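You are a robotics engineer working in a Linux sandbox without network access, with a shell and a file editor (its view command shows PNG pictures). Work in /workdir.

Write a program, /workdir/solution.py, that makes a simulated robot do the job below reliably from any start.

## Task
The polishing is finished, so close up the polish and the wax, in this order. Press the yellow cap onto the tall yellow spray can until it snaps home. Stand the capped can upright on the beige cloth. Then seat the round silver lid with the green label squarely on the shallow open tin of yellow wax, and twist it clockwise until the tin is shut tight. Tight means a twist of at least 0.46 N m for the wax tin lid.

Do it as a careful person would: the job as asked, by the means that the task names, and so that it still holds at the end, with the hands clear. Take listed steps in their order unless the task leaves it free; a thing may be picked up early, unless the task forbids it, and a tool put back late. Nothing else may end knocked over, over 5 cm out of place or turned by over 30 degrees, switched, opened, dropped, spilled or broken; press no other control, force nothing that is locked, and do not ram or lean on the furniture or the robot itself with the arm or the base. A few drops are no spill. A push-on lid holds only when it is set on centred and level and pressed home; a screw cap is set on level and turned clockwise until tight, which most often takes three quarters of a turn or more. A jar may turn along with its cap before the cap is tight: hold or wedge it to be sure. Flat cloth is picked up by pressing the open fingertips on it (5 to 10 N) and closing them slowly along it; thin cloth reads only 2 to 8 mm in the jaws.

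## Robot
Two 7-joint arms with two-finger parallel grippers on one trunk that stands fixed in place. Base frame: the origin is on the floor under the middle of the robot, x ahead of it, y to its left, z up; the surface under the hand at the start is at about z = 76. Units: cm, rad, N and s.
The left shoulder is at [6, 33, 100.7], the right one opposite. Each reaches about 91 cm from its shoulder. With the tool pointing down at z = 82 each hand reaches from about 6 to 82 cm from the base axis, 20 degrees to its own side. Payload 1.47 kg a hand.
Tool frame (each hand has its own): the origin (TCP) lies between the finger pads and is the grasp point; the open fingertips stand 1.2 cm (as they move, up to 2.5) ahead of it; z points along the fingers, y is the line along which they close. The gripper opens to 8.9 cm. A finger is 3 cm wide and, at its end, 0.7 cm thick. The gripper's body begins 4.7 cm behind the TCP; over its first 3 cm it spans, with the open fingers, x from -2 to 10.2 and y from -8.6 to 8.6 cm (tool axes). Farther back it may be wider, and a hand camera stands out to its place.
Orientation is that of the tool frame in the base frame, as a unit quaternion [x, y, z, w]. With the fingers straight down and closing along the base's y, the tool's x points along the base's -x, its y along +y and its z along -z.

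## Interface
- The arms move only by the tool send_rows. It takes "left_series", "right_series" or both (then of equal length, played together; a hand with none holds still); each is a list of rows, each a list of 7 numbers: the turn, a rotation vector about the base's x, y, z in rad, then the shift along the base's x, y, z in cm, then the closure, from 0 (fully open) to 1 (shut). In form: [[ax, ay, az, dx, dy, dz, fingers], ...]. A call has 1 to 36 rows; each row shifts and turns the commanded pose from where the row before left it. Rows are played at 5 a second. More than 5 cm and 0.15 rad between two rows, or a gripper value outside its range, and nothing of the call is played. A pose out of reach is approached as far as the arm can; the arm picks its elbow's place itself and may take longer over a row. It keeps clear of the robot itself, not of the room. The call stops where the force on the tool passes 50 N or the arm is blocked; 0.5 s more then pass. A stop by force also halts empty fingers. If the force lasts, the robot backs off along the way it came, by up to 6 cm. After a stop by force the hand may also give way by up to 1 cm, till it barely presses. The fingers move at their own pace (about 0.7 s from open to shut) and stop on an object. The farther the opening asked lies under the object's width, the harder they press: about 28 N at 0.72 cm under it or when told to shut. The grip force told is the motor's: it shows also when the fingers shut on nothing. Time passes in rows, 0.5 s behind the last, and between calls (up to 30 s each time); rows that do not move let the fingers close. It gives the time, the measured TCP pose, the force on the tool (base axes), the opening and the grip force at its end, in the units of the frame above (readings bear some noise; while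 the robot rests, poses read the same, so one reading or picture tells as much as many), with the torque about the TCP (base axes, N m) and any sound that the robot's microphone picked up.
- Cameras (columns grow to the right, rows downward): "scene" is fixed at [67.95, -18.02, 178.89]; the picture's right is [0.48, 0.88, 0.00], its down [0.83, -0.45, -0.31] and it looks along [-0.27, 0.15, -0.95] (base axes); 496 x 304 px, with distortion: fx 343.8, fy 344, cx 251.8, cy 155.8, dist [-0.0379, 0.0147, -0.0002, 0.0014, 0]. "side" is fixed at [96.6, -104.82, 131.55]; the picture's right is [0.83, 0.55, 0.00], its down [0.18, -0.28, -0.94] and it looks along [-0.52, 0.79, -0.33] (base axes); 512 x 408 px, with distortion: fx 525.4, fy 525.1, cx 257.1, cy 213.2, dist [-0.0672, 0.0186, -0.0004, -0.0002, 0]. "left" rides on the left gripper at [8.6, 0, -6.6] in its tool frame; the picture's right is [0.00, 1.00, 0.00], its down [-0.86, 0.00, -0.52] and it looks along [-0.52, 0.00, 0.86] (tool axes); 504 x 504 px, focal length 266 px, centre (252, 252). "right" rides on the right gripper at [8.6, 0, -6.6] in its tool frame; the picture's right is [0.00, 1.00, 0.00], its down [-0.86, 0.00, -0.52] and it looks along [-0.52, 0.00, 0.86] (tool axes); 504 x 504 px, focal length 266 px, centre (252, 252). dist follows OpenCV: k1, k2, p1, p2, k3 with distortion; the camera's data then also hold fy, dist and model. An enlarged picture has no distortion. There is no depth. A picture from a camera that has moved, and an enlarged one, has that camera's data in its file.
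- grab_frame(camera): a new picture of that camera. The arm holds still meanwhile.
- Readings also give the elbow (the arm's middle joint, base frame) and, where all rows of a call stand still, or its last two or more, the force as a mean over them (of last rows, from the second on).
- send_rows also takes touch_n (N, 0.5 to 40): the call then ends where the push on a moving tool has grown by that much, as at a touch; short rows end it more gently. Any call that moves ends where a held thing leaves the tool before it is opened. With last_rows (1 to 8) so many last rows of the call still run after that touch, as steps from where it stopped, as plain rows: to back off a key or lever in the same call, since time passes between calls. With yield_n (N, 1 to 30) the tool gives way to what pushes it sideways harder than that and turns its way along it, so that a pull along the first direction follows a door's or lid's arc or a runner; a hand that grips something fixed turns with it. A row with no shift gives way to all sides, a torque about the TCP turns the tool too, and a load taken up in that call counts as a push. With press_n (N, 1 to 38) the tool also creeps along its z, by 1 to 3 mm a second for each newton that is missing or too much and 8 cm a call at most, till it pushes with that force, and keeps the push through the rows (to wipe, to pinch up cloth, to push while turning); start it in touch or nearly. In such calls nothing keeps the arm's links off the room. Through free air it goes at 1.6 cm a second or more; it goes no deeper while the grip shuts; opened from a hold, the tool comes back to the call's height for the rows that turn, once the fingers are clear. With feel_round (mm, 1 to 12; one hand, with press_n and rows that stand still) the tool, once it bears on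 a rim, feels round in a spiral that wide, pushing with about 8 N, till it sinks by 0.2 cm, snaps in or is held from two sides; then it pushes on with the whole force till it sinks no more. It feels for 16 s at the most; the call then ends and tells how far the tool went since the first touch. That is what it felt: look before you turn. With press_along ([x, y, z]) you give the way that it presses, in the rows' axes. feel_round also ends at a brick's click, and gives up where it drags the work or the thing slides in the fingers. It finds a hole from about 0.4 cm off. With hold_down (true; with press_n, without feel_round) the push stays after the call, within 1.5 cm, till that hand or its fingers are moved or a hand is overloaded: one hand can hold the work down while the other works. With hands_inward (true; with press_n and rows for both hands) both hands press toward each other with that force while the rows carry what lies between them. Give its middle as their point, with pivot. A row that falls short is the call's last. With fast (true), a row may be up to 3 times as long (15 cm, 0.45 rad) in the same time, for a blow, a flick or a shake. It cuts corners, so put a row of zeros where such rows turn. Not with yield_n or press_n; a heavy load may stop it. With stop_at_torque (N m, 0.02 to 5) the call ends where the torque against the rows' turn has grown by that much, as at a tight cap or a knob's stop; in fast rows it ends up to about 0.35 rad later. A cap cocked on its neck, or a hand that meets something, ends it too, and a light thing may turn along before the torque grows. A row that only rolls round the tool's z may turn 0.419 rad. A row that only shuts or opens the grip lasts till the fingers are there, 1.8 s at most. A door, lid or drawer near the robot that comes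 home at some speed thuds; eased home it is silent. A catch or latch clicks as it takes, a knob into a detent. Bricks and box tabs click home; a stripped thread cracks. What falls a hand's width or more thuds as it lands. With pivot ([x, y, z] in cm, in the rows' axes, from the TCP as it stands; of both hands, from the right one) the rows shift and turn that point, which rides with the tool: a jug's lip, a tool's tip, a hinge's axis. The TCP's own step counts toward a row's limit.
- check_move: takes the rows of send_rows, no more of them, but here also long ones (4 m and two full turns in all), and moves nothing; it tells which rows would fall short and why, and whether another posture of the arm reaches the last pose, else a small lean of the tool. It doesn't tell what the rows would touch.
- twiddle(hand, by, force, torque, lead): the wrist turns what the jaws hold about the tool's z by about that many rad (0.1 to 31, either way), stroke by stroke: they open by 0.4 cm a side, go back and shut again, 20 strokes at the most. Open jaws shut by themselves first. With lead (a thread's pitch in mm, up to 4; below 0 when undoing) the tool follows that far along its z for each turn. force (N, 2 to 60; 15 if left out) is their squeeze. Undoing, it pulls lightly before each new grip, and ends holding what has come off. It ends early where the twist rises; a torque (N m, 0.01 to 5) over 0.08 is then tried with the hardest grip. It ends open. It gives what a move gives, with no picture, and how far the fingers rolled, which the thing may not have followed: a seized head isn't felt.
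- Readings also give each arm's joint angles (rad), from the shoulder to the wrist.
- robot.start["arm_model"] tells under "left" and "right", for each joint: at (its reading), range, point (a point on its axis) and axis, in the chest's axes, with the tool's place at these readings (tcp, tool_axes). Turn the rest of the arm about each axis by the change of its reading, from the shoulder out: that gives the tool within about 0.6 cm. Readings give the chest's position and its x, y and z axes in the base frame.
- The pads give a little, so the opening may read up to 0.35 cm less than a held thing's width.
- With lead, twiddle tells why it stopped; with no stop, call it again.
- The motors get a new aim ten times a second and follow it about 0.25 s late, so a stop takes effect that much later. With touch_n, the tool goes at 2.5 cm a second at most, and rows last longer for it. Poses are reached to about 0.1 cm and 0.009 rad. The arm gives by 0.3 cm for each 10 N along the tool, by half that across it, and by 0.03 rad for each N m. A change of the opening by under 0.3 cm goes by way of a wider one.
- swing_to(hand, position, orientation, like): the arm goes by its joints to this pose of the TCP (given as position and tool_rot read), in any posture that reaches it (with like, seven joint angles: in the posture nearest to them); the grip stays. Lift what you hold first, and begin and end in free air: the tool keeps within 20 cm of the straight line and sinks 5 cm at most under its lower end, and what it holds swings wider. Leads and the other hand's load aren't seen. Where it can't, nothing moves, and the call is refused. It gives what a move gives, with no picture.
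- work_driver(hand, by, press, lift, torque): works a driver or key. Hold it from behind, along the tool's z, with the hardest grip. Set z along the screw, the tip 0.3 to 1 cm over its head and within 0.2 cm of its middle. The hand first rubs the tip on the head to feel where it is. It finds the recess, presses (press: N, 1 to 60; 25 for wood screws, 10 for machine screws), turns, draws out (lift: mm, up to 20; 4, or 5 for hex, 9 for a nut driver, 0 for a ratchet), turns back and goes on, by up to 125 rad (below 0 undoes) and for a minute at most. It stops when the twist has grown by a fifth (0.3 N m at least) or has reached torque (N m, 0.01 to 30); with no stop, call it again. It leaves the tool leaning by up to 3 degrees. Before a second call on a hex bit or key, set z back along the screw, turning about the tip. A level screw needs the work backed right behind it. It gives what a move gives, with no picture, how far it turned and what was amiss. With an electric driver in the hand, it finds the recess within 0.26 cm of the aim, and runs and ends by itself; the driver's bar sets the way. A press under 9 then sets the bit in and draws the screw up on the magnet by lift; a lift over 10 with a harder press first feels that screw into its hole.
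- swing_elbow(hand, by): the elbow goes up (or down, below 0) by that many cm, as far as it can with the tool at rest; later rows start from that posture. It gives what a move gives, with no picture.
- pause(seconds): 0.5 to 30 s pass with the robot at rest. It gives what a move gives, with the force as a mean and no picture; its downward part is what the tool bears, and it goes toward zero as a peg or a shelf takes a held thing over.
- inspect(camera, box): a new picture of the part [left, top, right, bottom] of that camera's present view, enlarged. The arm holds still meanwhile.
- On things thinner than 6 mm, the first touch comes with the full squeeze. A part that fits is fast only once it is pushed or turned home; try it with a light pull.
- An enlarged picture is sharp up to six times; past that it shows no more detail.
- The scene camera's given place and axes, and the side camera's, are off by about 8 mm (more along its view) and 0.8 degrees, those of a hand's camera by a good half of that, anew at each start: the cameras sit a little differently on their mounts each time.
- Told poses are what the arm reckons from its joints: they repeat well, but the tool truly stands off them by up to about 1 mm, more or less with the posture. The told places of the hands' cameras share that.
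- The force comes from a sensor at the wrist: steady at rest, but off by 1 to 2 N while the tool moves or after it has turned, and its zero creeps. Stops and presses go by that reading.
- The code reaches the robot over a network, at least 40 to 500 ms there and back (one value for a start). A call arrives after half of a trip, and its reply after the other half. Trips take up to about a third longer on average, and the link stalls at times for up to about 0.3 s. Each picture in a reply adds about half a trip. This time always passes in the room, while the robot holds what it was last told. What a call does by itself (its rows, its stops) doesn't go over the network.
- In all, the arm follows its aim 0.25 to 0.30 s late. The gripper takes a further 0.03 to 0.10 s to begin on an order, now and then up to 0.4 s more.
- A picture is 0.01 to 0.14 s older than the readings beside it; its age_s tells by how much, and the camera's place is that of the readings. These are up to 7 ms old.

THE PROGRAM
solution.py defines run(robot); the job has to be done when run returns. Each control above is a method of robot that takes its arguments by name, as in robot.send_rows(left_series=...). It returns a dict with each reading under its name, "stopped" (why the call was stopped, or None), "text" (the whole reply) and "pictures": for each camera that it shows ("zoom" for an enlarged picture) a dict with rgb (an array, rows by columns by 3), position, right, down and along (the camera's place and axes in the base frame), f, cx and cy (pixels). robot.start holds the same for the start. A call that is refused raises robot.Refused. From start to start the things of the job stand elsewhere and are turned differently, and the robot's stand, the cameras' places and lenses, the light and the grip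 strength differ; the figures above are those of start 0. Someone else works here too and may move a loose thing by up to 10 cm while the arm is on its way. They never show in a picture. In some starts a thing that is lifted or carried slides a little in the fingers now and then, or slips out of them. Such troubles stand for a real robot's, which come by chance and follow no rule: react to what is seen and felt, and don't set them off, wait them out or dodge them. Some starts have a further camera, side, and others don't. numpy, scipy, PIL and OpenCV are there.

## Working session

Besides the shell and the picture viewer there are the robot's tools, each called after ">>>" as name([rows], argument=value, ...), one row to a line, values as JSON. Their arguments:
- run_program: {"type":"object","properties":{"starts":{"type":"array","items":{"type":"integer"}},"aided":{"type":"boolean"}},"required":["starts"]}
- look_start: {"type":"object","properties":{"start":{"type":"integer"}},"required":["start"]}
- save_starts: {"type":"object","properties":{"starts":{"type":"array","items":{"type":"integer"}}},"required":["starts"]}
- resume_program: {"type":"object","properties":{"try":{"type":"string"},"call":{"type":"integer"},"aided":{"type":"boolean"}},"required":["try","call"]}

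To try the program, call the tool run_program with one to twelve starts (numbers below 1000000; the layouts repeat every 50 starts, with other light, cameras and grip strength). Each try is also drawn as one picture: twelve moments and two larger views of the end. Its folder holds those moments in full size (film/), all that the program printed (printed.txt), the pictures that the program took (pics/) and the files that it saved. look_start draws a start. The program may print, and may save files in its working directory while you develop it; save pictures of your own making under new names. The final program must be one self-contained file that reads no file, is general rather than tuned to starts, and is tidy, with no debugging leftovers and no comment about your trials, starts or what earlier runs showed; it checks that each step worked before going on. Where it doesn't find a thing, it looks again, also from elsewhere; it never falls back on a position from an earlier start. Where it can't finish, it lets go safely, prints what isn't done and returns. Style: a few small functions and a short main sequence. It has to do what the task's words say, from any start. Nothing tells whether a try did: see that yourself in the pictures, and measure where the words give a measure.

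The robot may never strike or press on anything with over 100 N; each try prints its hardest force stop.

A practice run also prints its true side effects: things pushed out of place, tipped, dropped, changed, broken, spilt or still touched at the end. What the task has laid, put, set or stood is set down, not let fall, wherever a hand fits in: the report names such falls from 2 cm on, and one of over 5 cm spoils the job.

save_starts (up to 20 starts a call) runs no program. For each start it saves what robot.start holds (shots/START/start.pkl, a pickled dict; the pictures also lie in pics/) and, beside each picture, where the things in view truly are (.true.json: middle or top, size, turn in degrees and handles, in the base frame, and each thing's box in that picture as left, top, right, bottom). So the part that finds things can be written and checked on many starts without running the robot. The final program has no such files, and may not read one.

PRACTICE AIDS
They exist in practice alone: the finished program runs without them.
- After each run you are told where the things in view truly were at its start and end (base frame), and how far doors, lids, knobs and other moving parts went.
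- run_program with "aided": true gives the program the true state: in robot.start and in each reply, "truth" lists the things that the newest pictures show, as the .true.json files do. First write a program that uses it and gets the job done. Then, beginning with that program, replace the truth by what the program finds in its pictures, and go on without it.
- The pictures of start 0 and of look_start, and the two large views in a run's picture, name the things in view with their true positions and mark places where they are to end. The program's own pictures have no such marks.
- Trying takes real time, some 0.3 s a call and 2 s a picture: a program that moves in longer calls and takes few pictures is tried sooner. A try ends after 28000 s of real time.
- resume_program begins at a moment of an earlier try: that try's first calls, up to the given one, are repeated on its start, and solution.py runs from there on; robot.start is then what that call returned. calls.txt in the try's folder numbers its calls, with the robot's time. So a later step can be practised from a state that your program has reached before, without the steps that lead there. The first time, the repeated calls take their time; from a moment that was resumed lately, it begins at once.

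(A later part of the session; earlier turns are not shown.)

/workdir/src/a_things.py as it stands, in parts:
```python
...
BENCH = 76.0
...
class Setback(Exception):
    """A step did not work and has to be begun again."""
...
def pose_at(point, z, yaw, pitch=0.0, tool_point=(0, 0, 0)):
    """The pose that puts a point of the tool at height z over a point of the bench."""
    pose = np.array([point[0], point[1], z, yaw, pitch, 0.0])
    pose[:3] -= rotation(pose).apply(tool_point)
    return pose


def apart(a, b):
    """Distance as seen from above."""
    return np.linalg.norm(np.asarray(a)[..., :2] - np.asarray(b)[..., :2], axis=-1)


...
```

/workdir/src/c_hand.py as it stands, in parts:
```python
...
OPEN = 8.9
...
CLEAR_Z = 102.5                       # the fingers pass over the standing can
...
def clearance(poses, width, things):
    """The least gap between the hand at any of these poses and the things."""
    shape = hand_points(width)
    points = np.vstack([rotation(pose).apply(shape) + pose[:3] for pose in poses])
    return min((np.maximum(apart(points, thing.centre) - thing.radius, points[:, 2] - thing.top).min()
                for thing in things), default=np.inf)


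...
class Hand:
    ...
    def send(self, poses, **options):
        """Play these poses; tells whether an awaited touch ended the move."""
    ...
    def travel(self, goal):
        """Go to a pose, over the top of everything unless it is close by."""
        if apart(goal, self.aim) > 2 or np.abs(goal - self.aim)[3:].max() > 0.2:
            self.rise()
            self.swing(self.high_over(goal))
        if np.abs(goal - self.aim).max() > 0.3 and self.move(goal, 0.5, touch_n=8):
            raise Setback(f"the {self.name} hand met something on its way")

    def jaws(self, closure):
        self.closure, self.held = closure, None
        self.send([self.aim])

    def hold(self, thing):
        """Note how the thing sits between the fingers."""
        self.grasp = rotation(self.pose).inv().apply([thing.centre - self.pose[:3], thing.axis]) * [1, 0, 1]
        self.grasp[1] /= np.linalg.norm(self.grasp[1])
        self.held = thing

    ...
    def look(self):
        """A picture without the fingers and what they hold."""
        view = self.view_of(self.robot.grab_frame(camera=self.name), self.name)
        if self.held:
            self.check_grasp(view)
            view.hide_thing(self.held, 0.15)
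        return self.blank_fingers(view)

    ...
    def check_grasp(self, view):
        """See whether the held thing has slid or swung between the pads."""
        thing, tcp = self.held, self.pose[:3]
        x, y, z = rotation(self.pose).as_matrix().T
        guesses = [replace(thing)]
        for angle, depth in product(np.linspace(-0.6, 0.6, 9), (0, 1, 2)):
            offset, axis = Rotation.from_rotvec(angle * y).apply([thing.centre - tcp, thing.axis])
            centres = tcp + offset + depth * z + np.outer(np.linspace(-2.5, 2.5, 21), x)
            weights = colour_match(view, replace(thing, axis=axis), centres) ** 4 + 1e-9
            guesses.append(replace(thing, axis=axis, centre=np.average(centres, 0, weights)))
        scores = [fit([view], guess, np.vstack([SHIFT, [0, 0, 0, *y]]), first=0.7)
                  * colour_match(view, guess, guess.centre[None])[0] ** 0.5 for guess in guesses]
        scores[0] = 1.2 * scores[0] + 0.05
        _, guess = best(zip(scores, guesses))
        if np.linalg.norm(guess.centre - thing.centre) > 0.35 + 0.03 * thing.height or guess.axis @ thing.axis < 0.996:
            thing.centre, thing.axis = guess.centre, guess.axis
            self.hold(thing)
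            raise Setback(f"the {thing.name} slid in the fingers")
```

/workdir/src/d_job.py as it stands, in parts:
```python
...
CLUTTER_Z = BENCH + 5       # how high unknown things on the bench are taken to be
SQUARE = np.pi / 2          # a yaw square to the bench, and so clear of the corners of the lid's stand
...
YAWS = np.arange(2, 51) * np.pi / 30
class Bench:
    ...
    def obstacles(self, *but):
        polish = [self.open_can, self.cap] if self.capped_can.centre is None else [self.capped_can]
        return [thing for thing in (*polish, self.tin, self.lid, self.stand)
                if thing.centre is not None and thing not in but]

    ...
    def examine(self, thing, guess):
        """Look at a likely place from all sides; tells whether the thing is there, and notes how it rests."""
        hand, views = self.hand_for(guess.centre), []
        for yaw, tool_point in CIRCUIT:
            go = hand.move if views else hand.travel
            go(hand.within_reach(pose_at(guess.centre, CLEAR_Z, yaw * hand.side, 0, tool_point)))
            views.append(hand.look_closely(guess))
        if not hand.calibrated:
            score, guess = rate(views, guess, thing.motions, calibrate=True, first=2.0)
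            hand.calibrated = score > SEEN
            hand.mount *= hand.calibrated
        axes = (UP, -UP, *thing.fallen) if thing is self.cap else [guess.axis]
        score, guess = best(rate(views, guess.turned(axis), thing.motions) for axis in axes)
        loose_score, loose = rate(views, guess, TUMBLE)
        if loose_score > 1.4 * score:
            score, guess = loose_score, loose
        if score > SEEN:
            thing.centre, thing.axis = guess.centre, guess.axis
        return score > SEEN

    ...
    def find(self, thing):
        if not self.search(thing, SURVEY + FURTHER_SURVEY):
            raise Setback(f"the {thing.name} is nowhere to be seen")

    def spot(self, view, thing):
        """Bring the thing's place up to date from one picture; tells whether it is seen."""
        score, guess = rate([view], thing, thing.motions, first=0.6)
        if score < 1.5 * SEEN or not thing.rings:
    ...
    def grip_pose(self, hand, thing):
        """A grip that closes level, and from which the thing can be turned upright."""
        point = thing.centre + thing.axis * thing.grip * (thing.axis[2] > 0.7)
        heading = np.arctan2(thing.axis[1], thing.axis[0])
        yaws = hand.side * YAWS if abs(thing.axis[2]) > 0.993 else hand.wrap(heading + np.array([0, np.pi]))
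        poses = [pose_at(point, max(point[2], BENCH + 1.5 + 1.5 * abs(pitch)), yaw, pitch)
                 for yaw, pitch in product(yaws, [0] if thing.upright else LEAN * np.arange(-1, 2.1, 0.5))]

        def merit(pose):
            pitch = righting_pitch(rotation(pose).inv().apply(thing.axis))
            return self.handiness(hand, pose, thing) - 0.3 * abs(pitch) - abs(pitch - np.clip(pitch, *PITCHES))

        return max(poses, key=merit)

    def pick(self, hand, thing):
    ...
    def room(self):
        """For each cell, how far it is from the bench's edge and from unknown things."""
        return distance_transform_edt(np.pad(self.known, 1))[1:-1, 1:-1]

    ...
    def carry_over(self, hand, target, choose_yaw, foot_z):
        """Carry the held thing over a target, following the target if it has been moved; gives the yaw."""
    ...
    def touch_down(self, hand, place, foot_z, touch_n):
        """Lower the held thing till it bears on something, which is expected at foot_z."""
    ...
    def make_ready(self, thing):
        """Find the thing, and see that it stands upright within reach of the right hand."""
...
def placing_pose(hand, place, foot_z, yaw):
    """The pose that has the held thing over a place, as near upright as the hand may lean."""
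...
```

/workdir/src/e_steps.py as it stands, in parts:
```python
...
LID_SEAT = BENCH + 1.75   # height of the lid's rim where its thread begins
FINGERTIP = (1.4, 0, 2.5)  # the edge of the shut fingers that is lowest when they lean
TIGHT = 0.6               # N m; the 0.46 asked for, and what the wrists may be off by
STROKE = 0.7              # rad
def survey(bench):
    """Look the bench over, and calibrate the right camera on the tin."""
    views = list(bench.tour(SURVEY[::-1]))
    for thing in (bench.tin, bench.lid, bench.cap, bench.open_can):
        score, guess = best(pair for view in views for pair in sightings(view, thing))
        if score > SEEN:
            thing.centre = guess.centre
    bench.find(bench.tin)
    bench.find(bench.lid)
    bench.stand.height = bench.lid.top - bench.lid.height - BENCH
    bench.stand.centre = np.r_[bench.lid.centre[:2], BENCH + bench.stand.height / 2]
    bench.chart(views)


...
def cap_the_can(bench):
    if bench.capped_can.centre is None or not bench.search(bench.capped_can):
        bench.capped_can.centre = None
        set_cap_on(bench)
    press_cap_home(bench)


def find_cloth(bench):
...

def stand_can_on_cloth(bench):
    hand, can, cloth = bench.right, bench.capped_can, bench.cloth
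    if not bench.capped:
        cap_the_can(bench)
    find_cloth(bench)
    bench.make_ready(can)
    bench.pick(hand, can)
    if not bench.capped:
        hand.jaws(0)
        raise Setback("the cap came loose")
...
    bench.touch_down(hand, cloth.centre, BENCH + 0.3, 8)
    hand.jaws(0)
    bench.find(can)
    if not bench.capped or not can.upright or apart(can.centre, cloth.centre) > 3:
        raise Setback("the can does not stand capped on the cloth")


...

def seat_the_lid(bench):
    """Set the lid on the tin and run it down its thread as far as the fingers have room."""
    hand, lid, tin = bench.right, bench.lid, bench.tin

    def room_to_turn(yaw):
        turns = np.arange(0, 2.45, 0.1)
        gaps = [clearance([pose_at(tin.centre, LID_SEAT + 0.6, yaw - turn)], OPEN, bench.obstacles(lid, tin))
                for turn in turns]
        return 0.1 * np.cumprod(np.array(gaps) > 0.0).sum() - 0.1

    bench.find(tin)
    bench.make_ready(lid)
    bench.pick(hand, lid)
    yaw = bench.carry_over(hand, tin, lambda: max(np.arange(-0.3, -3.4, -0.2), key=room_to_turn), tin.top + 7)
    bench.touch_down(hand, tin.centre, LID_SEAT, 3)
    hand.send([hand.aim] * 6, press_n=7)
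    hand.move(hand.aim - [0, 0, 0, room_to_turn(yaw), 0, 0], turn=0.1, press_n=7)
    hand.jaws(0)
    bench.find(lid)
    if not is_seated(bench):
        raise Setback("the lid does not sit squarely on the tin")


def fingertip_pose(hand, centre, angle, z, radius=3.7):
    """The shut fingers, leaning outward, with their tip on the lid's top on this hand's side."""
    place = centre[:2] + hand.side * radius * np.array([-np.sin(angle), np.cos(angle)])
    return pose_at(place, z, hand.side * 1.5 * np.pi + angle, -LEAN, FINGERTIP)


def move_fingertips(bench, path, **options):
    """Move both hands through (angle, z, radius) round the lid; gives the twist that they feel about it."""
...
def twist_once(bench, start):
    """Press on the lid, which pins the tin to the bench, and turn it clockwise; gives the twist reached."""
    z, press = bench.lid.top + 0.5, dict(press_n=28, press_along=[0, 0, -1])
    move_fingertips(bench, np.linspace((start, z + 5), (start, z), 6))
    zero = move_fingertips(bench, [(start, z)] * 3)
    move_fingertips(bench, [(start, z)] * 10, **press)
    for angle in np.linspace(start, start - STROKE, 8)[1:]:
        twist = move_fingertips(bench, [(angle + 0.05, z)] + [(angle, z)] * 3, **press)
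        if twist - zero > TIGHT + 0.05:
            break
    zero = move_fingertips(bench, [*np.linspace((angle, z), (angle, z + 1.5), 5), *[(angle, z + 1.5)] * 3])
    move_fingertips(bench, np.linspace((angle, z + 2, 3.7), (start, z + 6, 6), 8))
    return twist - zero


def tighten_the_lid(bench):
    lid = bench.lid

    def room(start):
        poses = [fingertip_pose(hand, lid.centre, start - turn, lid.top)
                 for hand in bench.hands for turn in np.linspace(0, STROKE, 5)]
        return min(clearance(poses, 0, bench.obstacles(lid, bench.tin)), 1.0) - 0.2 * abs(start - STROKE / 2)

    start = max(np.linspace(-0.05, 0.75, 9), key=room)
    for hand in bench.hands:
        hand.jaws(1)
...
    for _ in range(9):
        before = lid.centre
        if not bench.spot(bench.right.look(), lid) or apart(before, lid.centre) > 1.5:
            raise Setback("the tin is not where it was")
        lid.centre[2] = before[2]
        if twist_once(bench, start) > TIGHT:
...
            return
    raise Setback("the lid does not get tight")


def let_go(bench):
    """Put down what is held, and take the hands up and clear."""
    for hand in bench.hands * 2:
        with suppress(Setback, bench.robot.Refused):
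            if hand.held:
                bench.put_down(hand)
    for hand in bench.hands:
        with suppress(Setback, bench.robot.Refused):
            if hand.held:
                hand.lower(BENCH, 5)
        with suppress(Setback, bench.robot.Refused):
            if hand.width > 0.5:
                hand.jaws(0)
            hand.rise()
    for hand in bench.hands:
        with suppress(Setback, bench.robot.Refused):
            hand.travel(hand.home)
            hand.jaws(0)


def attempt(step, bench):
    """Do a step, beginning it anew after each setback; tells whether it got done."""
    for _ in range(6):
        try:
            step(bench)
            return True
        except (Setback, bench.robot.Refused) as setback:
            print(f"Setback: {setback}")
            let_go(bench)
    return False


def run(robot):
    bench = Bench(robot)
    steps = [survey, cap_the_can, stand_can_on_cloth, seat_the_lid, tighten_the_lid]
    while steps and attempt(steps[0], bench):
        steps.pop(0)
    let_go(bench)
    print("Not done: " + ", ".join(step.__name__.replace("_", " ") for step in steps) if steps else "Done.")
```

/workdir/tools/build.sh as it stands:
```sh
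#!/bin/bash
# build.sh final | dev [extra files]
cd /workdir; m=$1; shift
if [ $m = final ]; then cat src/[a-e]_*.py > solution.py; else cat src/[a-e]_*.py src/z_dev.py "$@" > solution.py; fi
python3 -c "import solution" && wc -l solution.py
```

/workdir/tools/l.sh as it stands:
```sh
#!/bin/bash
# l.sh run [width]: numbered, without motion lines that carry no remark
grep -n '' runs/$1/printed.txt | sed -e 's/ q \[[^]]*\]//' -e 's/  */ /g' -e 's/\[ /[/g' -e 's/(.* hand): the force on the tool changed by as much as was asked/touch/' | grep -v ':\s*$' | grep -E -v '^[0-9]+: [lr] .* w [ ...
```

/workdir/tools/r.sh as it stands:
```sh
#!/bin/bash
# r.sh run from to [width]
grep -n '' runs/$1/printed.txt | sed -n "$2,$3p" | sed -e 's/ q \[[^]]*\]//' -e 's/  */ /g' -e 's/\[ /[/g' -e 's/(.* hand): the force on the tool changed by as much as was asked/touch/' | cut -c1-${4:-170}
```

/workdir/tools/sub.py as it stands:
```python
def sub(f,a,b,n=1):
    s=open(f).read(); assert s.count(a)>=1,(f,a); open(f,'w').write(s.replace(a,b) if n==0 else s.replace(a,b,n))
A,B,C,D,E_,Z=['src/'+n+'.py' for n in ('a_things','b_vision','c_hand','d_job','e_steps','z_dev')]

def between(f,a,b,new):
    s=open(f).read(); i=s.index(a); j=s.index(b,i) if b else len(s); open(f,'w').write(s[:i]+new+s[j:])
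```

```bash
cd /workdir && for s in 4 7; do echo == $s; bash tools/l.sh 014_start$s 150 | tail -n +4 | grep -v -E 'spot p.* True.*(tin lid|spray|yellow)|free_spot|touch_n=5|examine.*True.*(76\.[45]|83\.[45]|spray|yellow)'; done; bash tools/r.sh 014_start2 101 105 130;  bash tools/r.sh 014_start2 165 169 130
```

```text
== 4
22:# ==== lid offset [0. 0.9 0. ]
41:# check_grasp p21 0.48 [0.03 0.08 -0. ] tin lid [51.3 -5.86 82.3 ] tilt 0.1 ERR [0.2 -0.16 -0.1 ] true tilt 1
43:# check_grasp p22 0.88 [0.03 0.08 -0. ] tin lid [47.09 -25.53 85.78] tilt 0.3 ERR [0.19 -0.13 -0.12] true tilt 0
44:# spot p22 True [0.88, 0.99] wax tin [47.21 -25.38 77.1 ] tilt 0.0 ERR [0.11 0.02 0. ] true tilt 0
46: r 102.4 [47.24 -24.52 79.64 -0.3 0. 0.01] f [0.2 -0.3 0.6] t [0. 0.03 0. ] w 8.56 26.4 touch_n=3 stopped in row 23 touch
48:# pressed [47.24 -24.51 79.59 -0.3 -0. -0. ] [-1.1 0.1 7.3] [-0.3 0.15 -0.05]
49:# [47.0, -24.4, 79.6] 0 [47.1, -25.4, 77.1]
51:# turned [47.24 -24.5 78.98 -1.49 0.01 0. ] [0.1 0. -0.3] [-0.01 0.01 0. ]
53: r 112.8 [47.19 -24.48 78.77 -1.49 0.01 0. ] f [0. 0.1 0.4] t [-0.01 0.02 0.01] w 8.56 25.3 touch_n=3 stopped in row 6 touch
56:# weight -0.3
63:# examine p28 True [0.2, 0.4] tin lid [47.24 -24.06 78.51] tilt 13.6 [0.01 0.23 0.97] ERR [0.04 -0.06 0.01] true tilt 14
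64:# seated False [47.2, -24.0, 78.5] [47.1, -25.4, 77.1]
65:# ==== lid offset [0. 0.65 0. ]
72:# examine p33 True [0.19, 0.44] tin lid [47.23 -24.06 78.48] tilt 13.5 [0.01 0.23 0.97] ERR [0.03 -0.06 -0.02] true tilt 14
85:# check_grasp p35 0.57 [0. 0.26 0.07] tin lid [52.99 -3.06 78.3 ] tilt 0.2 ERR [0.09 -0.16 -0.1 ] true tilt 1
107:# check_grasp p42 0.94 [0.04 1.02 -0. ] tin lid [47.23 -25.38 85.84] tilt 0.3 ERR [0.23 -0.08 -0.06] true tilt 1
108:# spot p42 True [0.94, 0.81] wax tin [47.24 -25.42 77.1 ] tilt 0.0 ERR [0.04 -0.02 0. ] true tilt 0
110: r 233.4 [47.3 -24.8 79.74 -0.3 -0. 0.01] f [0. -0.1 0.5] t [0.01 0.02 -0.01] w 8.6 26.3 touch_n=3 stopped in row 26 touch
112:# pressed [47.34 -24.78 79.66 -0.3 -0. -0.01] [-2.5 -0.5 6.9] [-0.15 0.09 -0.05]
113:# [47.1, -24.7, 78.7] 0 [47.2, -25.4, 77.1]
115:# turned [47.48 -24.82 79.63 -1.5 -0. 0.01] [1.1 -1.1 6.6] [-0.1 0.16 0.07]
117: r 243.3 [47.3 -24.8 79.63 -1.5 0. 0. ] f [0. 0.1 0.3] t [-0.02 0.02 0. ] w 8.6 26.3 touch_n=3 stopped in row 4 touch
120:# weight -0.30000000000000004
127:# examine p48 True [0.16, 0.44] tin lid [47.3 -24.58 78.55] tilt 12.4 [0.01 0.21 0.98] ERR [0.1 -0.08 0.05] true tilt 12
128:# seated False [47.2, -24.5, 78.5] [47.2, -25.4, 77.1]
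129:# ==== lid offset [0. 0.45 0. ]
136:# examine p53 True [0.16, 0.46] tin lid [47.3 -24.59 78.56] tilt 12.7 [0. 0.22 0.98] ERR [0.1 -0.09 0.06] true tilt 12
149:# check_grasp p55 0.53 [0.02 0.22 0.06] tin lid [53. -3. 78.24] tilt 0.2 ERR [0.1 -0.1 -0.16] true tilt 1
171:# check_grasp p62 0.92 [-0. 1.12 -0. ] tin lid [47.19 -25.47 85.83] tilt 0.2 ERR [0.19 -0.07 -0.07] true tilt 0
172:# spot p62 True [0.92, 0.82] wax tin [47.35 -25.42 77.1 ] tilt 0.0 ERR [0.15 -0.02 0. ] true tilt 0
174: r 363.7 [47.38 -24.98 79.76 -0.3 0. -0. ] f [0. -0.2 0.3] t [0. 0.02 0. ] w 8.6 26.2 touch_n=3 stopped in row 26 touch
176:# pressed [47.41 -24.97 79.75 -0.3 -0. -0. ] [-0.7 -0.2 6.1] [-0.09 0.11 -0.01]
177:# [47.2, -24.9, 78.7] 0 [47.2, -25.4, 77.1]
179:# turned [47.57 -25. 79.74 -1.5 -0. 0. ] [0.4 -1.8 7.2] [-0.05 0.17 0.08]
181: r 373.7 [47.36 -24.92 79.76 -1.5 -0. 0. ] f [-0.2 0.2 0.3] t [-0.03 0. -0.01] w 8.6 25.7 touch_n=3 stopped in row 4 touch
184:# weight 0.0
191:# examine p68 True [0.21, 0.52] tin lid [47.35 -24.72 78.47] tilt 10.8 [0.03 0.19 0.98] ERR [0.05 -0.02 -0.03] true tilt 11
192:# seated False [47.3, -24.7, 78.5] [47.2, -25.4, 77.1]
193:# ==== lid offset [0. 0.3 0. ]
200:# examine p73 True [0.23, 0.5] tin lid [47.36 -24.72 78.45] tilt 10.4 [0.02 0.18 0.98] ERR [0.06 -0.02 -0.05] true tilt 11
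213:# check_grasp p75 0.54 [-0.03 0.27 0.01] tin lid [52.99 -2.98 78.27] tilt 0.1 ERR [0.09 -0.18 -0.13] true tilt 1
235:# check_grasp p82 1.03 [0.03 1.05 -0. ] tin lid [47.32 -25.37 85.7 ] tilt 0.1 ERR [0.22 -0.07 -0.1 ] true tilt 0
236:# spot p82 True [1.03, 0.82] wax tin [47.4 -25.39 77.1 ] tilt 0.0 ERR [0.1 0.01 0. ] true tilt 0
238: r 493.9 [47.39 -24.98 79.69 -0.3 -0. 0. ] f [-0.2 -0.1 0.5] t [-0.03 0.02 0.01] w 8.53 26.0 touch_n=3 stopped in row 26 touch
240:# pressed [47.45 -24.98 79.68 -0.3 -0. -0. ] [-0.7 0.1 5.8] [-0.16 0.11 -0.01]
241:# [47.2, -24.9, 78.7] 0 [47.3, -25.4, 77.1]
243:# turned [47.6 -25.07 79.61 -1.5 0. 0. ] [0.3 0.1 7.3] [-0.1 0.12 0.07]
245: r 503.8 [47.4 -25.02 79.61 -1.5 0.01 -0. ] f [0.2 0.1 0.5] t [0. 0.04 -0.01] w 8.53 25.5 touch_n=3 stopped in row 4 touch
248:# weight -0.3
255:# examine p88 True [0.26, 0.42] tin lid [47.39 -24.77 78.44] tilt 10.6 [0.09 0.16 0.98] ERR [0.09 -0.07 -0.06] true tilt 11
256:# seated False [47.3, -24.7, 78.5] [47.0, -25.4, 77.1]
257:# ==== cap offset [0. 0.6 0. ]
277:# check_grasp p95 0.94 [-0.06 5.69 0. ] spray can [39.91 19. 87.42] tilt 0.0 ERR [0.01 0.2 0.02] true tilt 0
307:# check_grasp p107 1.08 [0.03 0.13 0. ] yellow cap [43.29 1.39 95.86] tilt 0.5 ERR [0.09 -0.01 -0.04] true tilt 1
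310:# check_grasp p108 1.09 [0.03 0.13 0. ] yellow cap [40.14 18.83 100.06] tilt 0.4 ERR [0.04 -0.07 -0.04] true tilt 1
313: r 646.1 [40.17 19.29 95.24 -1.57 -0.01 -0. ] f [0. -0.8 0.9] t [-0.04 0. 0.01] w 5.68 25.5 touch_n=4 stopped in row 18 touch
316:# spot p109 True [0.25, 0.41] capped can [40.28 18.86 86.8 ] tilt 0.0 ERR [0.18 -0.14 1.1 ] true tilt 0
319: r 656.1 [40.34 17.57 100.21 -1.57 -0.05 0.01] f [0. -0.1 0.5] t [0.01 0.01 0.01] w 0.0 19.7 touch_n=3 stopped in row 8 touch
320: r 660.4 [40.45 17.67 100.04 -1.57 -0.02 0.02] f [-1.9 -3.9 27.4] t [0.13 0.05 0.03] w 0.0 20.3 press_n=27 heard: snap
328:# examine p114 True [0.54, 0.52] capped can [40.18 18.95 86.8 ] tilt 0.0 ERR [0.08 -0.05 1.1 ] true tilt 0
== 7
22:# ==== lid offset [-0.9 0. 0. ]
41:# check_grasp p21 0.87 [-0.01 0.12 0. ] tin lid [43.53 -10.15 85.65] tilt 0.2 ERR [-0.07 -0.05 -0.25] true tilt 0
42:# spot p21 True [0.87, 0.96] wax tin [43.51 -10.07 77.1 ] tilt 0.0 ERR [-0.09 0.03 0. ] true tilt 0
44: r 132.1 [42.59 -10. 79.44 -0.3 0. -0. ] f [-0.1 -0.4 -0.1] t [0.05 -0.01 0. ] w 8.53 26.7 touch_n=3 stopped in row 23 touch
46:# pressed [42.7 -10.01 78.57 -0.3 -0. -0. ] [-0.5 -0.4 5.5] [-0.09 -0.06 -0.01]
47:# [42.7, -10.0, 78.7] 2 [43.6, -10.2, 77.1]
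49:# turned [42.74 -9.79 78.3 -1.5 0.01 0.01] [-0.3 2.3 5.8] [-0.11 -0.26 0.08]
51: r 145.0 [42.58 -10.03 78.33 -1.5 0. 0.01] f [0. -0.1 0.5] t [-0.01 0. 0. ] w 8.53 25.7 touch_n=3 stopped in row 4 touch
54:# weight 0.0
61:# examine p27 True [0.22, 0.57] tin lid [42.48 -9.92 78.4 ] tilt 11.1 [-0.08 0.18 0.98] ERR [-0.02 -0.02 -0.1 ] true tilt 12
62:# seated False [42.5, -9.9, 78.5] [42.8, -10.7, 77.1]
63:# ==== lid offset [-0.65 0. 0. ]
70:# examine p32 True [0.21, 0.58] tin lid [42.5 -9.94 78.42] tilt 11.1 [-0.08 0.18 0.98] ERR [-0. -0.04 -0.08] true tilt 12
83:# check_grasp p34 0.53 [0. 0.16 0.03] tin lid [57.06 -4.96 78.41] tilt 0.4 ERR [0.06 0.14 0.01] true tilt 2
105:# check_grasp p41 1.0 [0.04 1.01 -0. ] tin lid [43.46 -10.02 85.79] tilt 0.2 ERR [-0.04 0.08 -0.01] true tilt 0
106:# spot p41 True [1.0, 0.94] wax tin [42.71 -10.66 77.1 ] tilt 0.0 ERR [-0.09 0.04 0. ] true tilt 0
108: r 297.2 [42.06 -10.69 79.77 -0.31 -0. 0. ] f [-0.1 -0.5 0.7] t [0.06 0. 0.01] w 8.32 28.1 touch_n=3 stopped in row 25 touch
110:# pressed [42.2 -10.6 79.74 -0.3 -0.01 0.01] [-1.6 -0.5 7. ] [0.09 -0.06 0.01]
111:# [42.2, -10.6, 78.7] 0 [42.8, -10.7, 77.1]
113:# turned [42.33 -10.52 79.75 -1.5 -0. 0.01] [2.2 1.5 5.9] [-0.19 -0.07 0.05]
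115: r 310.2 [42.1 -10.66 79.76 -1.5 -0. 0. ] f [0.2 0.1 0.3] t [0. -0.02 0. ] w 8.32 27.3 touch_n=3 stopped in row 4 touch
118:# weight -0.2
125:# examine p47 True [0.28, 0.6] tin lid [41.94 -10.62 78.43] tilt 11.6 [-0.18 0.08 0.98] ERR [-0.06 -0.02 -0.07] true tilt 12
126:# seated False [42.0, -10.6, 78.5] [42.9, -11.1, 77.1]
127:# ==== lid offset [-0.45 0. 0. ]
135:# examine p53 True [0.3, 0.61] tin lid [41.94 -10.62 78.44] tilt 11.4 [-0.18 0.08 0.98] ERR [-0.06 -0.02 -0.06] true tilt 12
148:# check_grasp p55 0.44 [-0.01 0.17 0.03] tin lid [57.01 -6.02 78.39] tilt 0.4 ERR [0.01 -0.02 -0.01] true tilt 1
170:# check_grasp p62 0.82 [-0.07 0.5 0.01] tin lid [42.72 -10.66 86.27] tilt 0.3 ERR [0.02 0.04 -0.03] true tilt 0
171:Setback the tin lid slid in the fingers
175:# check_grasp p63 0.64 [-0.07 0.5 0.01] tin lid [55.01 -4.96 78.39] tilt 0.1 ERR [0.01 0.04 -0.01] true tilt 0
185:# ==== lid offset [-0.3 0. 0. ]
203:# check_grasp p70 0.88 [-0.01 0.98 0. ] tin lid [42.68 -10.67 85.77] tilt 0.2 ERR [-0.02 0.03 -0.03] true tilt 0
204:# spot p70 True [0.88, 0.75] wax tin [42.81 -11. 77.1 ] tilt 0.0 ERR [-0.09 -0. 0. ] true tilt 0
206: r 548.2 [42.47 -10.96 79.72 -0.3 0. -0. ] f [-0.2 -0.1 0. ] t [0.01 -0.03 0. ] w 8.32 28.1 touch_n=3 stopped in row 26 touch
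208:# pressed [42.6 -10.9 79.69 -0.3 -0. 0. ] [-0.4 -0.2 5.3] [-0.05 -0.12 0. ]
209:# [42.6, -10.9, 78.7] 1 [42.9, -11.0, 77.1]
211:# turned [42.56 -10.99 79.21 -1.5 0.01 0. ] [-0.5 -1.3 6.8] [-0.17 0.09 0.08]
213: r 561.0 [42.49 -10.98 79.21 -1.5 0.01 0. ] f [-0.1 -0.4 0.3] t [0.01 0.06 0. ] w 8.32 28.3 touch_n=3 stopped in row 4 touch
216:# weight -1.4000000000000001
223:# examine p76 True [0.63, 0.65] tin lid [42.48 -11.01 78.14] tilt 0.0 ERR [-0.02 -0.01 -0.06] true tilt 0
224:# seated True [42.5, -11.0, 78.2] [42.5, -11.0, 77.1]
225:# ==== cap offset [0.6 0. 0. ]
245:# check_grasp p83 0.38 [-2.73 7.23 0.42] spray can [42.03 20.65 85.93] tilt 24.8 [-0. -0.42 0.91] ERR [0.23 0.25 -0.17] true tilt 23
246:Setback the spray can slid in the fingers
250:# check_grasp p84 0.61 [-2.73 7.23 0.42] spray can [41.96 18.06 87.49] tilt 0.3 ERR [0.06 0.66 -0.21] true tilt 5
101: r 222.6 [33.05 -6.2 77.47 -1.57 -0. 0. ] f [0.3 0.2 0.1] t [-0.04 0.04 0. ] w 8.88 0.1 touch_n=4
102: r 224.2 [33.03 -6.21 77.5 -1.57 0. 0. ] f [0.3 0.2 0. ] t [-0.01 0.05 0.01] w 8.32 21.4
103: r 225.6 [33.05 -6.18 81.5 -1.57 0. 0. ] f [0.3 0.2 0.2] t [-0.02 0.04 -0.01] w 8.32 20.7
104: r 229.2 [45.74 -8.38 86.66 -0.3 0. -0. ] f [-0.5 0.9 0. ] t [-0.13 -0.07 -0.01] w 8.32 20.8
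105:# check_grasp p41 1.02 [0.05 0.9 0. ] tin lid [45.69 -8.37 85.76] tilt 0.3 ERR [-0.11 0.03 -0.04] true tilt 0
165: r 355.6 [32.98 -3.95 77.49 -1.47 -0. 0. ] f [-0.1 0.3 0.1] t [-0.04 -0.01 0. ] w 8.88 0.0 touch_n=4
166: r 357.2 [32.98 -3.95 77.49 -1.47 -0. 0. ] f [-0.2 0.4 0.1] t [-0.06 -0.03 -0.01] w 8.32 20.9
167: r 358.6 [32.98 -4.01 81.47 -1.47 -0. 0. ] f [0.3 0.1 0. ] t [-0.01 0.05 -0.01] w 8.32 20.8
168: r 361.9 [44.93 -9.19 86.64 -0.3 -0. 0. ] f [-0.3 0.4 0.2] t [-0.06 -0.05 -0.01] w 8.28 20.0
169:# check_grasp p61 0.99 [-0.08 0.42 0.01] tin lid [45.01 -9.24 86.22] tilt 1.0 ERR [0.01 -0.04 -0.08] true tilt 0
```

```bash
cd /workdir && python3 - <<'E'
import sys; sys.path.insert(0,'tools')
from sub import *
between(C,'        if np.linalg.norm(guess.centre - thing.centre) > 0.35',None,'''        slid, swung = np.linalg.norm(guess.centre - thing.centre), guess.axis @ thing.axis < np.cos(0.09)
        if swung or slid > 0.35 + 0.03 * thing.height:
            thing.centre, thing.axis = guess.centre, guess.axis
            self.hold(thing)
        if swung or slid > 1.0:
            raise Setback(f"the {thing.name} slid in the fingers")


''')
sub(D,'if loose_score > 1.4 * score:','if loose_score > (1.4 if loose.axis @ guess.axis > np.cos(0.05) else 1.1) * score:')
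sub(D,'''            raise Setback(f"the {thing.name} is nowhere to be seen")
''','''            raise Setback(f"the {thing.name} is nowhere to be seen")
        if thing is self.lid and thing.upright and thing.centre[2] > CLUTTER_Z:
            self.stand.height = thing.top - thing.height - BENCH
            self.stand.centre = np.r_[thing.centre[:2], BENCH + self.stand.height / 2]
''')
sub(D,'BENCH + 1.5 + 1.5 * abs(pitch)','BENCH + 1.55 + 1.5 * abs(pitch)')
sub(E_,'''    bench.stand.height = bench.lid.top - bench.lid.height - BENCH
    bench.stand.centre = np.r_[bench.lid.centre[:2], BENCH + bench.stand.height / 2]
''','')
between(E_,'def stand_can_on_cloth','def fingertip_pose','''def is_on_cloth(bench):
    can, cloth = bench.capped_can, bench.cloth
    return bench.capped and can.upright and cloth.centre is not None and apart(can.centre, cloth.centre) < 3


def stand_can_on_cloth(bench):
    hand, can, cloth = bench.right, bench.capped_can, bench.cloth
    if not bench.capped:
        cap_the_can(bench)
    bench.make_ready(can)
    if not is_on_cloth(bench):
        find_cloth(bench)
        bench.pick(hand, can)
        if not bench.capped:
            hand.jaws(0)
            raise Setback("the cap came loose")
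        bench.carry_over(hand, cloth, lambda: -SQUARE, CLUTTER_Z)
        bench.touch_down(hand, cloth.centre, BENCH + 0.3, 8)
        hand.jaws(0)
        bench.find(can)
    if not is_on_cloth(bench):
        raise Setback("the can does not stand capped on the cloth")


def is_seated(lid):
    return lid.axis[2] > np.cos(0.07) and abs(lid.centre[2] - lid.height / 2 - LID_SEAT + 0.15) < 0.35


def room_to_turn(bench, yaw):
    """The yaws, clockwise from this one, through which the open hand can turn over the tin."""
    others = bench.obstacles(bench.lid, bench.tin)
    return list(takewhile(lambda turned: clearance([pose_at(bench.tin.centre, LID_SEAT + 0.6, turned)], OPEN, others) > 0,
                          yaw - np.arange(0, 2.35, 0.1)))


def seat_the_lid(bench):
    """Set the lid on the tin and run it down its thread as far as the fingers have room."""
    hand, lid, tin = bench.right, bench.lid, bench.tin
    bench.make_ready(lid)
    if not is_seated(lid):
        if apart(lid.centre, tin.centre) > lid.radius:
            bench.find(tin)
        bench.pick(hand, lid)
        yaw = bench.carry_over(hand, tin, lambda: max(-YAWS[:32], key=lambda yaw: len(room_to_turn(bench, yaw))),
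                               tin.top + 7)
        bench.touch_down(hand, tin.centre, LID_SEAT, 3)
        hand.send([hand.aim] * 6, press_n=7)
        rim = lid.centre[2] - lid.height / 2
        hand.send([hand.aim, *(placing_pose(hand, lid.centre, rim, turned) for turned in room_to_turn(bench, yaw))],
                  press_n=7)
        hand.jaws(0)
        bench.find(lid)
    if not is_seated(lid):
        raise Setback("the lid does not sit squarely on the tin")
    tin.centre = np.r_[lid.centre[:2], tin.centre[2]]


''')
between(E_,'    for angle in np.linspace(start, start - STROKE, 8)','    zero = move_fingertips(bench, [*','''    angle, twist = start, zero
    while angle > start - STROKE + 0.01 and twist - zero < TIGHT + 0.05:
        step = 0.1 if twist - zero < TIGHT / 2 else 0.035
        angle -= step
        twist = move_fingertips(bench, [(angle + step / 2, z)] + [(angle, z)] * 3, **press)
''')
sub(E_,'TIGHT = 0.6               # N m; the 0.46 asked for, and what the wrists may be off by','TIGHT = 0.68              # N m; the 0.46 asked for, with the drag of pressing and the wrists\' error')
between(E_,'    start = max(np.linspace(-0.05','def let_go','''    seat_the_lid(bench)
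    start = max(np.linspace(-0.05, 0.75, 9), key=room)
    for hand in bench.hands:
        hand.jaws(1)
        hand.travel(fingertip_pose(hand, lid.centre, start, CLEAR_Z - 3, 9))
    move_fingertips(bench, np.linspace((start, CLEAR_Z - 3, 6), (start, lid.top + 6.5, 6), 8))
    for _ in range(10):
        before = lid.centre
        if not bench.spot(bench.right.look(), lid) or apart(before, lid.centre) > 1.5:
            raise Setback("the tin is not where it was")
        lid.centre[2] = before[2]
        if twist_once(bench, start) > TIGHT:
            move_fingertips(bench, np.linspace((start, lid.top + 7, 6), (start, CLEAR_Z - 3, 7), 8))
            return
    raise Setback("the lid does not get tight")


''')
sub(E_,'for hand in bench.hands * 2:','for hand in bench.hands * 4:')
sub(E_,'for _ in range(6):\n        try','for _ in range(8):\n        try')
sub(E_,'seat_the_lid, tighten_the_lid]','tighten_the_lid, stand_can_on_cloth]')
E
bash tools/build.sh dev
```

```text
1073 solution.py
```

>>> run_program(starts=[0,1,4,7,9,3], aided=true)

```text
start 0: the program ran to its end; ended at 361 s after 179 calls; force stops 0; side effects: wax tin/cap is still touched; picture: runs/015_start0/film.png
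truly, at the start (base frame, cm): furniture polish can middle [41.1, 25.5, 85.7], turned 59.0 degrees; polishing cloth middle [61.6, -32.0, 76.8], its own corners [[55.5, -19.0, 76.1], [63.4, -34.1, 76.1], [65.8, -44.9, 76.1], [75.4, -30.9, 76.1]], 70% lying open; wax tin middle [42.7, -7.7, 77.1], turned 123.0 degrees; wax tin lid middle [45.0, 3.0, 83.5], turned -90.0 degrees; lid middle [41.0, -25.0, 78.6], turned -90.0 degrees; maple test block middle [45.0, 3.0, 79.5], turned -90.0 degrees; cross screwdriver middle [59.5, -3.0, 77.5], turned -86.0 degrees
truly, at the end (base frame, cm): furniture polish can middle [63.1, -32.8, 85.9], turned 64.0 degrees; polishing cloth middle [61.5, -32.0, 76.6], its own corners [[55.7, -18.9, 76.1], [63.0, -34.2, 76.0], [65.9, -44.9, 76.1], [75.4, -30.8, 76.3]], 70% lying open; wax tin middle [42.7, -7.7, 77.1], turned 123.0 degrees; wax tin lid middle [45.0, 3.0, 83.6], turned -90.0 degrees; maple test block middle [45.0, 3.0, 79.5], turned -90.0 degrees; cross screwdriver middle [59.5, -3.0, 77.5], turned -86.0 degrees; spare pickup middle [65.5, 2.0, 76.8], turned -90.0 degrees; penlight battery middle [69.0, -11.5, 78.5], turned -90.0 degrees; bench brush middle [61.8, 21.9, 78.3], turned -90.0 degrees; pencil middle [69.5, 20.5, 76.4], turned -81.0 degrees; black test probe middle [77.5, 9.5, 76.5], turned -90.0 degrees; red test probe middle [77.5, -5.5, 76.5], turned -90.0 degrees; lid middle [63.1, -32.5, 95.1], turned -81.0 degrees; guitar end jack plug middle [75.0, -28.0, 76.7], turned 179.0 degrees
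truly, parts that move: first tuning key turns from 0 (shut) to 360 (open) degrees: 0 at the start, 0 to 0 on the way, 0 at the end; second tuning key turns from 0 (shut) to 360 (open) degrees: 0 at the start, 0 to 0 on the way, 0 at the end; third tuning key turns from 0 (shut) to 360 (open) degrees: 0 at the start, 0 to 0 on the way, 0 at the end; fourth tuning key turns from 0 (shut) to 360 (open) degrees: -0 at the start, -0 to -0 on the way, -0 at the end; fifth tuning key turns from 0 (shut) to 360 (open) degrees: 0 at the start, 0 to 0 on the way, 0 at the end

start 1: the program ran to its end; ended at 355 s after 179 calls; force stops 0; side effects: wax tin/cap is still touched; picture: runs/015_start1/film.png
truly, at the start (base frame, cm): furniture polish can middle [46.3, 43.7, 85.7], turned 28.0 degrees; polishing cloth middle [56.6, -27.0, 76.8], its own corners [[50.5, -14.0, 76.1], [58.4, -29.1, 76.1], [60.8, -39.9, 76.1], [70.4, -25.9, 76.1]], 70% lying open; wax tin middle [31.1, 8.7, 77.1], turned -85.0 degrees; wax tin lid middle [40.0, 8.0, 83.5], turned -90.0 degrees; lid middle [36.0, -20.0, 78.6], turned -90.0 degrees; maple test block middle [40.0, 8.0, 79.5], turned -90.0 degrees; bench brush middle [56.8, 26.9, 78.3], turned -90.0 degrees; cross screwdriver middle [54.5, 2.0, 77.5], turned -86.0 degrees
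truly, at the end (base frame, cm): furniture polish can middle [58.1, -27.8, 85.9], turned 28.0 degrees; polishing cloth middle [56.6, -27.0, 76.6], its own corners [[50.6, -13.9, 76.1], [58.2, -29.1, 76.0], [60.9, -39.9, 76.1], [70.4, -25.8, 76.3]], 70% lying open; wax tin middle [32.4, 1.0, 77.1], turned -85.0 degrees; wax tin lid middle [39.8, 8.0, 83.5], turned -90.0 degrees; maple test block middle [40.0, 8.0, 79.5], turned -90.0 degrees; cross screwdriver middle [54.5, 2.0, 77.5], turned -86.0 degrees; spare pickup middle [60.5, 7.0, 76.8], turned -90.0 degrees; penlight battery middle [64.0, -6.5, 78.5], turned -90.0 degrees; bench brush middle [56.8, 26.9, 78.3], turned -90.0 degrees; pencil middle [64.5, 25.5, 76.4], turned -81.0 degrees; black test probe middle [72.5, 14.5, 76.5], turned -90.0 degrees; red test probe middle [72.5, -0.5, 76.5], turned -90.0 degrees; lid middle [58.0, -27.6, 95.1], turned -90.0 degrees; guitar end jack plug middle [70.0, -23.0, 76.7], turned 179.0 degrees
truly, parts that move: second tuning key turns from 0 (shut) to 360 (open) degrees: 0 at the start, 0 to 0 on the way, 0 at the end; third tuning key turns from 0 (shut) to 360 (open) degrees: 0 at the start, 0 to 0 on the way, 0 at the end; fourth tuning key turns from 0 (shut) to 360 (open) degrees: -0 at the start, -0 to -0 on the way, -0 at the end; fifth tuning key turns from 0 (shut) to 360 (open) degrees: 0 at the start, 0 to 0 on the way, 0 at the end; first tuning key turns from 0 (shut) to 360 (open) degrees: 0 at the start, 0 to 0 on the way, 0 at the end; sixth tuning key turns from 0 (shut) to 360 (open) degrees: -0 at the start, -0 to -0 on the way, -0 at the end

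start 4: the program ran to its end; ended at 317 s after 180 calls; force stops 0; side effects: wax tin/cap is still touched; picture: runs/015_start4/film.png
truly, at the start (base frame, cm): furniture polish can middle [45.4, 28.2, 85.7], turned 175.0 degrees; polishing cloth middle [66.6, -22.0, 76.8], its own corners [[60.5, -9.0, 76.1], [68.4, -24.1, 76.1], [70.9, -34.9, 76.1], [80.4, -20.9, 76.1]], 70% lying open; wax tin middle [47.1, -25.4, 77.1], turned 86.0 degrees; lid middle [46.0, -15.0, 78.6], turned -90.0 degrees; wax tin lid middle [50.0, 13.0, 83.5], turned -90.0 degrees; maple test block middle [50.0, 13.0, 79.5], turned -90.0 degrees
truly, at the end (base frame, cm): furniture polish can middle [68.4, -22.8, 85.9], turned 174.0 degrees; polishing cloth middle [66.8, -22.1, 76.5], its own corners [[60.6, -9.0, 76.1], [68.3, -24.1, 76.0], [70.7, -35.0, 76.1], [80.8, -21.3, 76.3]], 70% lying open; wax tin middle [47.1, -25.4, 77.1], turned 86.0 degrees; wax tin lid middle [50.0, 13.0, 83.6], turned -90.0 degrees; maple test block middle [50.0, 13.0, 79.5], turned -90.0 degrees; cross screwdriver middle [64.5, 7.0, 77.5], turned -86.0 degrees; spare pickup middle [70.5, 12.0, 76.8], turned -90.0 degrees; penlight battery middle [74.0, -1.5, 78.5], turned -90.0 degrees; bench brush middle [66.8, 31.9, 78.3], turned -90.0 degrees; pencil middle [74.5, 30.5, 76.4], turned -81.0 degrees; black test probe middle [82.5, 19.5, 76.5], turned -90.0 degrees; red test probe middle [82.5, 4.5, 76.5], turned -90.0 degrees; lid middle [68.3, -22.6, 95.1], turned -92.0 degrees; guitar end jack plug middle [80.0, -18.0, 76.7], turned 179.0 degrees
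truly, parts that move: fifth tuning key turns from 0 (shut) to 360 (open) degrees: 0 at the start, 0 to 0 on the way, 0 at the end; first tuning key turns from 0 (shut) to 360 (open) degrees: 0 at the start, 0 to 0 on the way, 0 at the end; second tuning key turns from 0 (shut) to 360 (open) degrees: 0 at the start, 0 to 0 on the way, 0 at the end; third tuning key turns from 0 (shut) to 360 (open) degrees: 0 at the start, 0 to 0 on the way, 0 at the end; fourth tuning key turns from 0 (shut) to 360 (open) degrees: -0 at the start, -0 to -0 on the way, -0 at the end; sixth tuning key turns from 0 (shut) to 360 (open) degrees: -0 at the start, -0 to -0 on the way, -0 at the end

start 7: the program ran to its end; ended at 808 s after 345 calls; force stops 0; side effects: wax tin was pushed out of place; wax tin/cap is still touched; picture: runs/015_start7/film.png
truly, at the start (base frame, cm): furniture polish can middle [47.5, 41.3, 85.7], turned 20.0 degrees; polishing cloth middle [66.6, -27.0, 76.8], its own corners [[60.5, -14.0, 76.1], [68.4, -29.1, 76.1], [70.8, -39.9, 76.1], [80.4, -25.9, 76.1]], 70% lying open; wax tin middle [43.6, -10.1, 77.1], turned 37.0 degrees; wax tin lid middle [50.0, 8.0, 83.5], turned -90.0 degrees; lid middle [46.0, -20.0, 78.6], turned -90.0 degrees; maple test block middle [50.0, 8.0, 79.5], turned -90.0 degrees
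truly, at the end (base frame, cm): furniture polish can middle [68.2, -28.1, 85.9], turned 25.0 degrees; polishing cloth middle [67.3, -27.1, 76.4], its own corners [[60.6, -14.0, 76.1], [68.3, -29.1, 76.0], [74.5, -40.3, 76.1], [81.2, -24.6, 76.1]], 77% lying open; wax tin middle [60.8, -2.0, 77.1], turned 88.0 degrees; wax tin lid middle [50.1, 7.9, 83.5], turned -90.0 degrees; maple test block middle [50.0, 8.0, 79.5], turned -90.0 degrees; cross screwdriver middle [64.6, 2.0, 77.5], turned -82.0 degrees; spare pickup middle [70.5, 7.0, 76.8], turned -90.0 degrees; penlight battery middle [74.0, -6.5, 78.5], turned -90.0 degrees; bench brush middle [66.8, 26.9, 78.3], turned -90.0 degrees; pencil middle [74.5, 25.5, 76.4], turned -81.0 degrees; black test probe middle [82.5, 14.5, 76.5], turned -90.0 degrees; red test probe middle [82.5, -0.5, 76.5], turned -90.0 degrees; lid middle [68.4, -28.1, 95.0], turned -78.0 degrees; guitar end jack plug middle [80.0, -23.0, 76.7], turned 179.0 degrees
truly, parts that move: first tuning key turns from 0 (shut) to 360 (open) degrees: 0 at the start, 0 to 0 on the way, 0 at the end; second tuning key turns from 0 (shut) to 360 (open) degrees: 0 at the start, 0 to 0 on the way, 0 at the end; third tuning key turns from 0 (shut) to 360 (open) degrees: 0 at the start, 0 to 0 on the way, 0 at the end; fourth tuning key turns from 0 (shut) to 360 (open) degrees: -0 at the start, -0 to -0 on the way, -0 at the end; fifth tuning key turns from 0 (shut) to 360 (open) degrees: 0 at the start, 0 to 0 on the way, 0 at the end

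start 9: the program ran to its end; ended at 306 s after 179 calls; force stops 0; side effects: wax tin/cap is still touched; picture: runs/015_start9/film.png
truly, at the start (base frame, cm): furniture polish can middle [36.8, 26.5, 85.7], turned -36.0 degrees; polishing cloth middle [61.6, -27.0, 76.8], its own corners [[55.5, -14.0, 76.1], [63.4, -29.1, 76.1], [65.8, -39.9, 76.1], [75.4, -25.9, 76.1]], 70% lying open; wax tin middle [37.0, -6.8, 77.1], turned -14.0 degrees; wax tin lid middle [45.0, 8.0, 83.5], turned -90.0 degrees; lid middle [41.0, -20.0, 78.6], turned -90.0 degrees; maple test block middle [45.0, 8.0, 79.5], turned -90.0 degrees
truly, at the end (base frame, cm): furniture polish can middle [63.5, -28.5, 85.9], turned -36.0 degrees; polishing cloth middle [61.6, -27.0, 76.6], its own corners [[55.6, -13.9, 76.1], [63.1, -29.2, 76.0], [65.9, -39.9, 76.1], [75.4, -25.9, 76.3]], 70% lying open; wax tin middle [37.0, -6.8, 77.1], turned -14.0 degrees; wax tin lid middle [44.9, 8.0, 83.5], turned -90.0 degrees; maple test block middle [45.0, 8.0, 79.5], turned -90.0 degrees; cross screwdriver middle [59.5, 2.0, 77.5], turned -86.0 degrees; spare pickup middle [65.5, 7.0, 76.8], turned -90.0 degrees; penlight battery middle [69.0, -6.5, 78.5], turned -90.0 degrees; bench brush middle [61.8, 26.9, 78.3], turned -90.0 degrees; pencil middle [69.5, 25.5, 76.4], turned -81.0 degrees; black test probe middle [77.5, 14.5, 76.5], turned -90.0 degrees; red test probe middle [77.5, -0.5, 76.5], turned -90.0 degrees; lid middle [63.5, -28.4, 95.1], turned -90.0 degrees; guitar end jack plug middle [75.0, -23.0, 76.7], turned 179.0 degrees
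truly, parts that move: first tuning key turns from 0 (shut) to 360 (open) degrees: 0 at the start, 0 to 0 on the way, 0 at the end; second tuning key turns from 0 (shut) to 360 (open) degrees: 0 at the start, 0 to 0 on the way, 0 at the end; third tuning key turns from 0 (shut) to 360 (open) degrees: 0 at the start, 0 to 0 on the way, 0 at the end; fourth tuning key turns from 0 (shut) to 360 (open) degrees: -0 at the start, -0 to -0 on the way, -0 at the end; fifth tuning key turns from 0 (shut) to 360 (open) degrees: 0 at the start, 0 to 0 on the way, 0 at the end

start 3: the program ran to its end; ended at 420 s after 212 calls; force stops 0; side effects: wax tin/cap is still touched; picture: runs/015_start3/film.png
truly, at the start (base frame, cm): furniture polish can middle [46.1, 43.3, 85.7], turned 76.0 degrees; polishing cloth middle [61.6, -22.0, 76.8], its own corners [[55.5, -9.0, 76.1], [63.4, -24.1, 76.1], [65.9, -34.9, 76.1], [75.4, -20.9, 76.1]], 70% lying open; wax tin middle [35.9, 1.3, 77.1], turned -46.0 degrees; wax tin lid middle [45.0, 13.0, 83.5], turned -90.0 degrees; lid middle [41.0, -15.0, 78.6], turned -90.0 degrees; maple test block middle [45.0, 13.0, 79.5], turned -90.0 degrees; cross screwdriver middle [59.5, 7.0, 77.5], turned -86.0 degrees; penlight battery middle [69.0, -1.5, 78.5], turned -90.0 degrees; spare pickup middle [65.5, 12.0, 76.8], turned -90.0 degrees
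truly, at the end (base frame, cm): furniture polish can middle [63.1, -22.8, 85.9], turned 77.0 degrees; polishing cloth middle [61.6, -22.0, 76.6], its own corners [[55.6, -8.9, 76.1], [63.1, -24.2, 76.0], [65.9, -34.9, 76.1], [75.4, -20.9, 76.3]], 70% lying open; wax tin middle [35.9, 1.3, 77.1], turned -46.0 degrees; wax tin lid middle [45.0, 13.0, 83.6], turned -90.0 degrees; maple test block middle [45.0, 13.0, 79.5], turned -90.0 degrees; cross screwdriver middle [59.5, 7.0, 77.5], turned -86.0 degrees; spare pickup middle [65.5, 12.0, 76.8], turned -90.0 degrees; penlight battery middle [69.0, -1.5, 78.5], turned -90.0 degrees; bench brush middle [61.8, 31.9, 78.3], turned -90.0 degrees; pencil middle [69.5, 30.5, 76.4], turned -81.0 degrees; black test probe middle [77.5, 19.5, 76.5], turned -90.0 degrees; red test probe middle [77.5, 4.5, 76.5], turned -90.0 degrees; lid middle [63.0, -22.5, 95.1], turned -102.0 degrees; guitar end jack plug middle [75.0, -18.0, 76.7], turned 179.0 degrees
truly, parts that move: second tuning key turns from 0 (shut) to 360 (open) degrees: 0 at the start, 0 to 0 on the way, 0 at the end; third tuning key turns from 0 (shut) to 360 (open) degrees: 0 at the start, 0 to 0 on the way, 0 at the end; fourth tuning key turns from 0 (shut) to 360 (open) degrees: -0 at the start, -0 to -0 on the way, -0 at the end; fifth tuning key turns from 0 (shut) to 360 (open) degrees: 0 at the start, 0 to 0 on the way, 0 at the end; first tuning key turns from 0 (shut) to 360 (open) degrees: 0 at the start, 0 to 0 on the way, 0 at the end
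```

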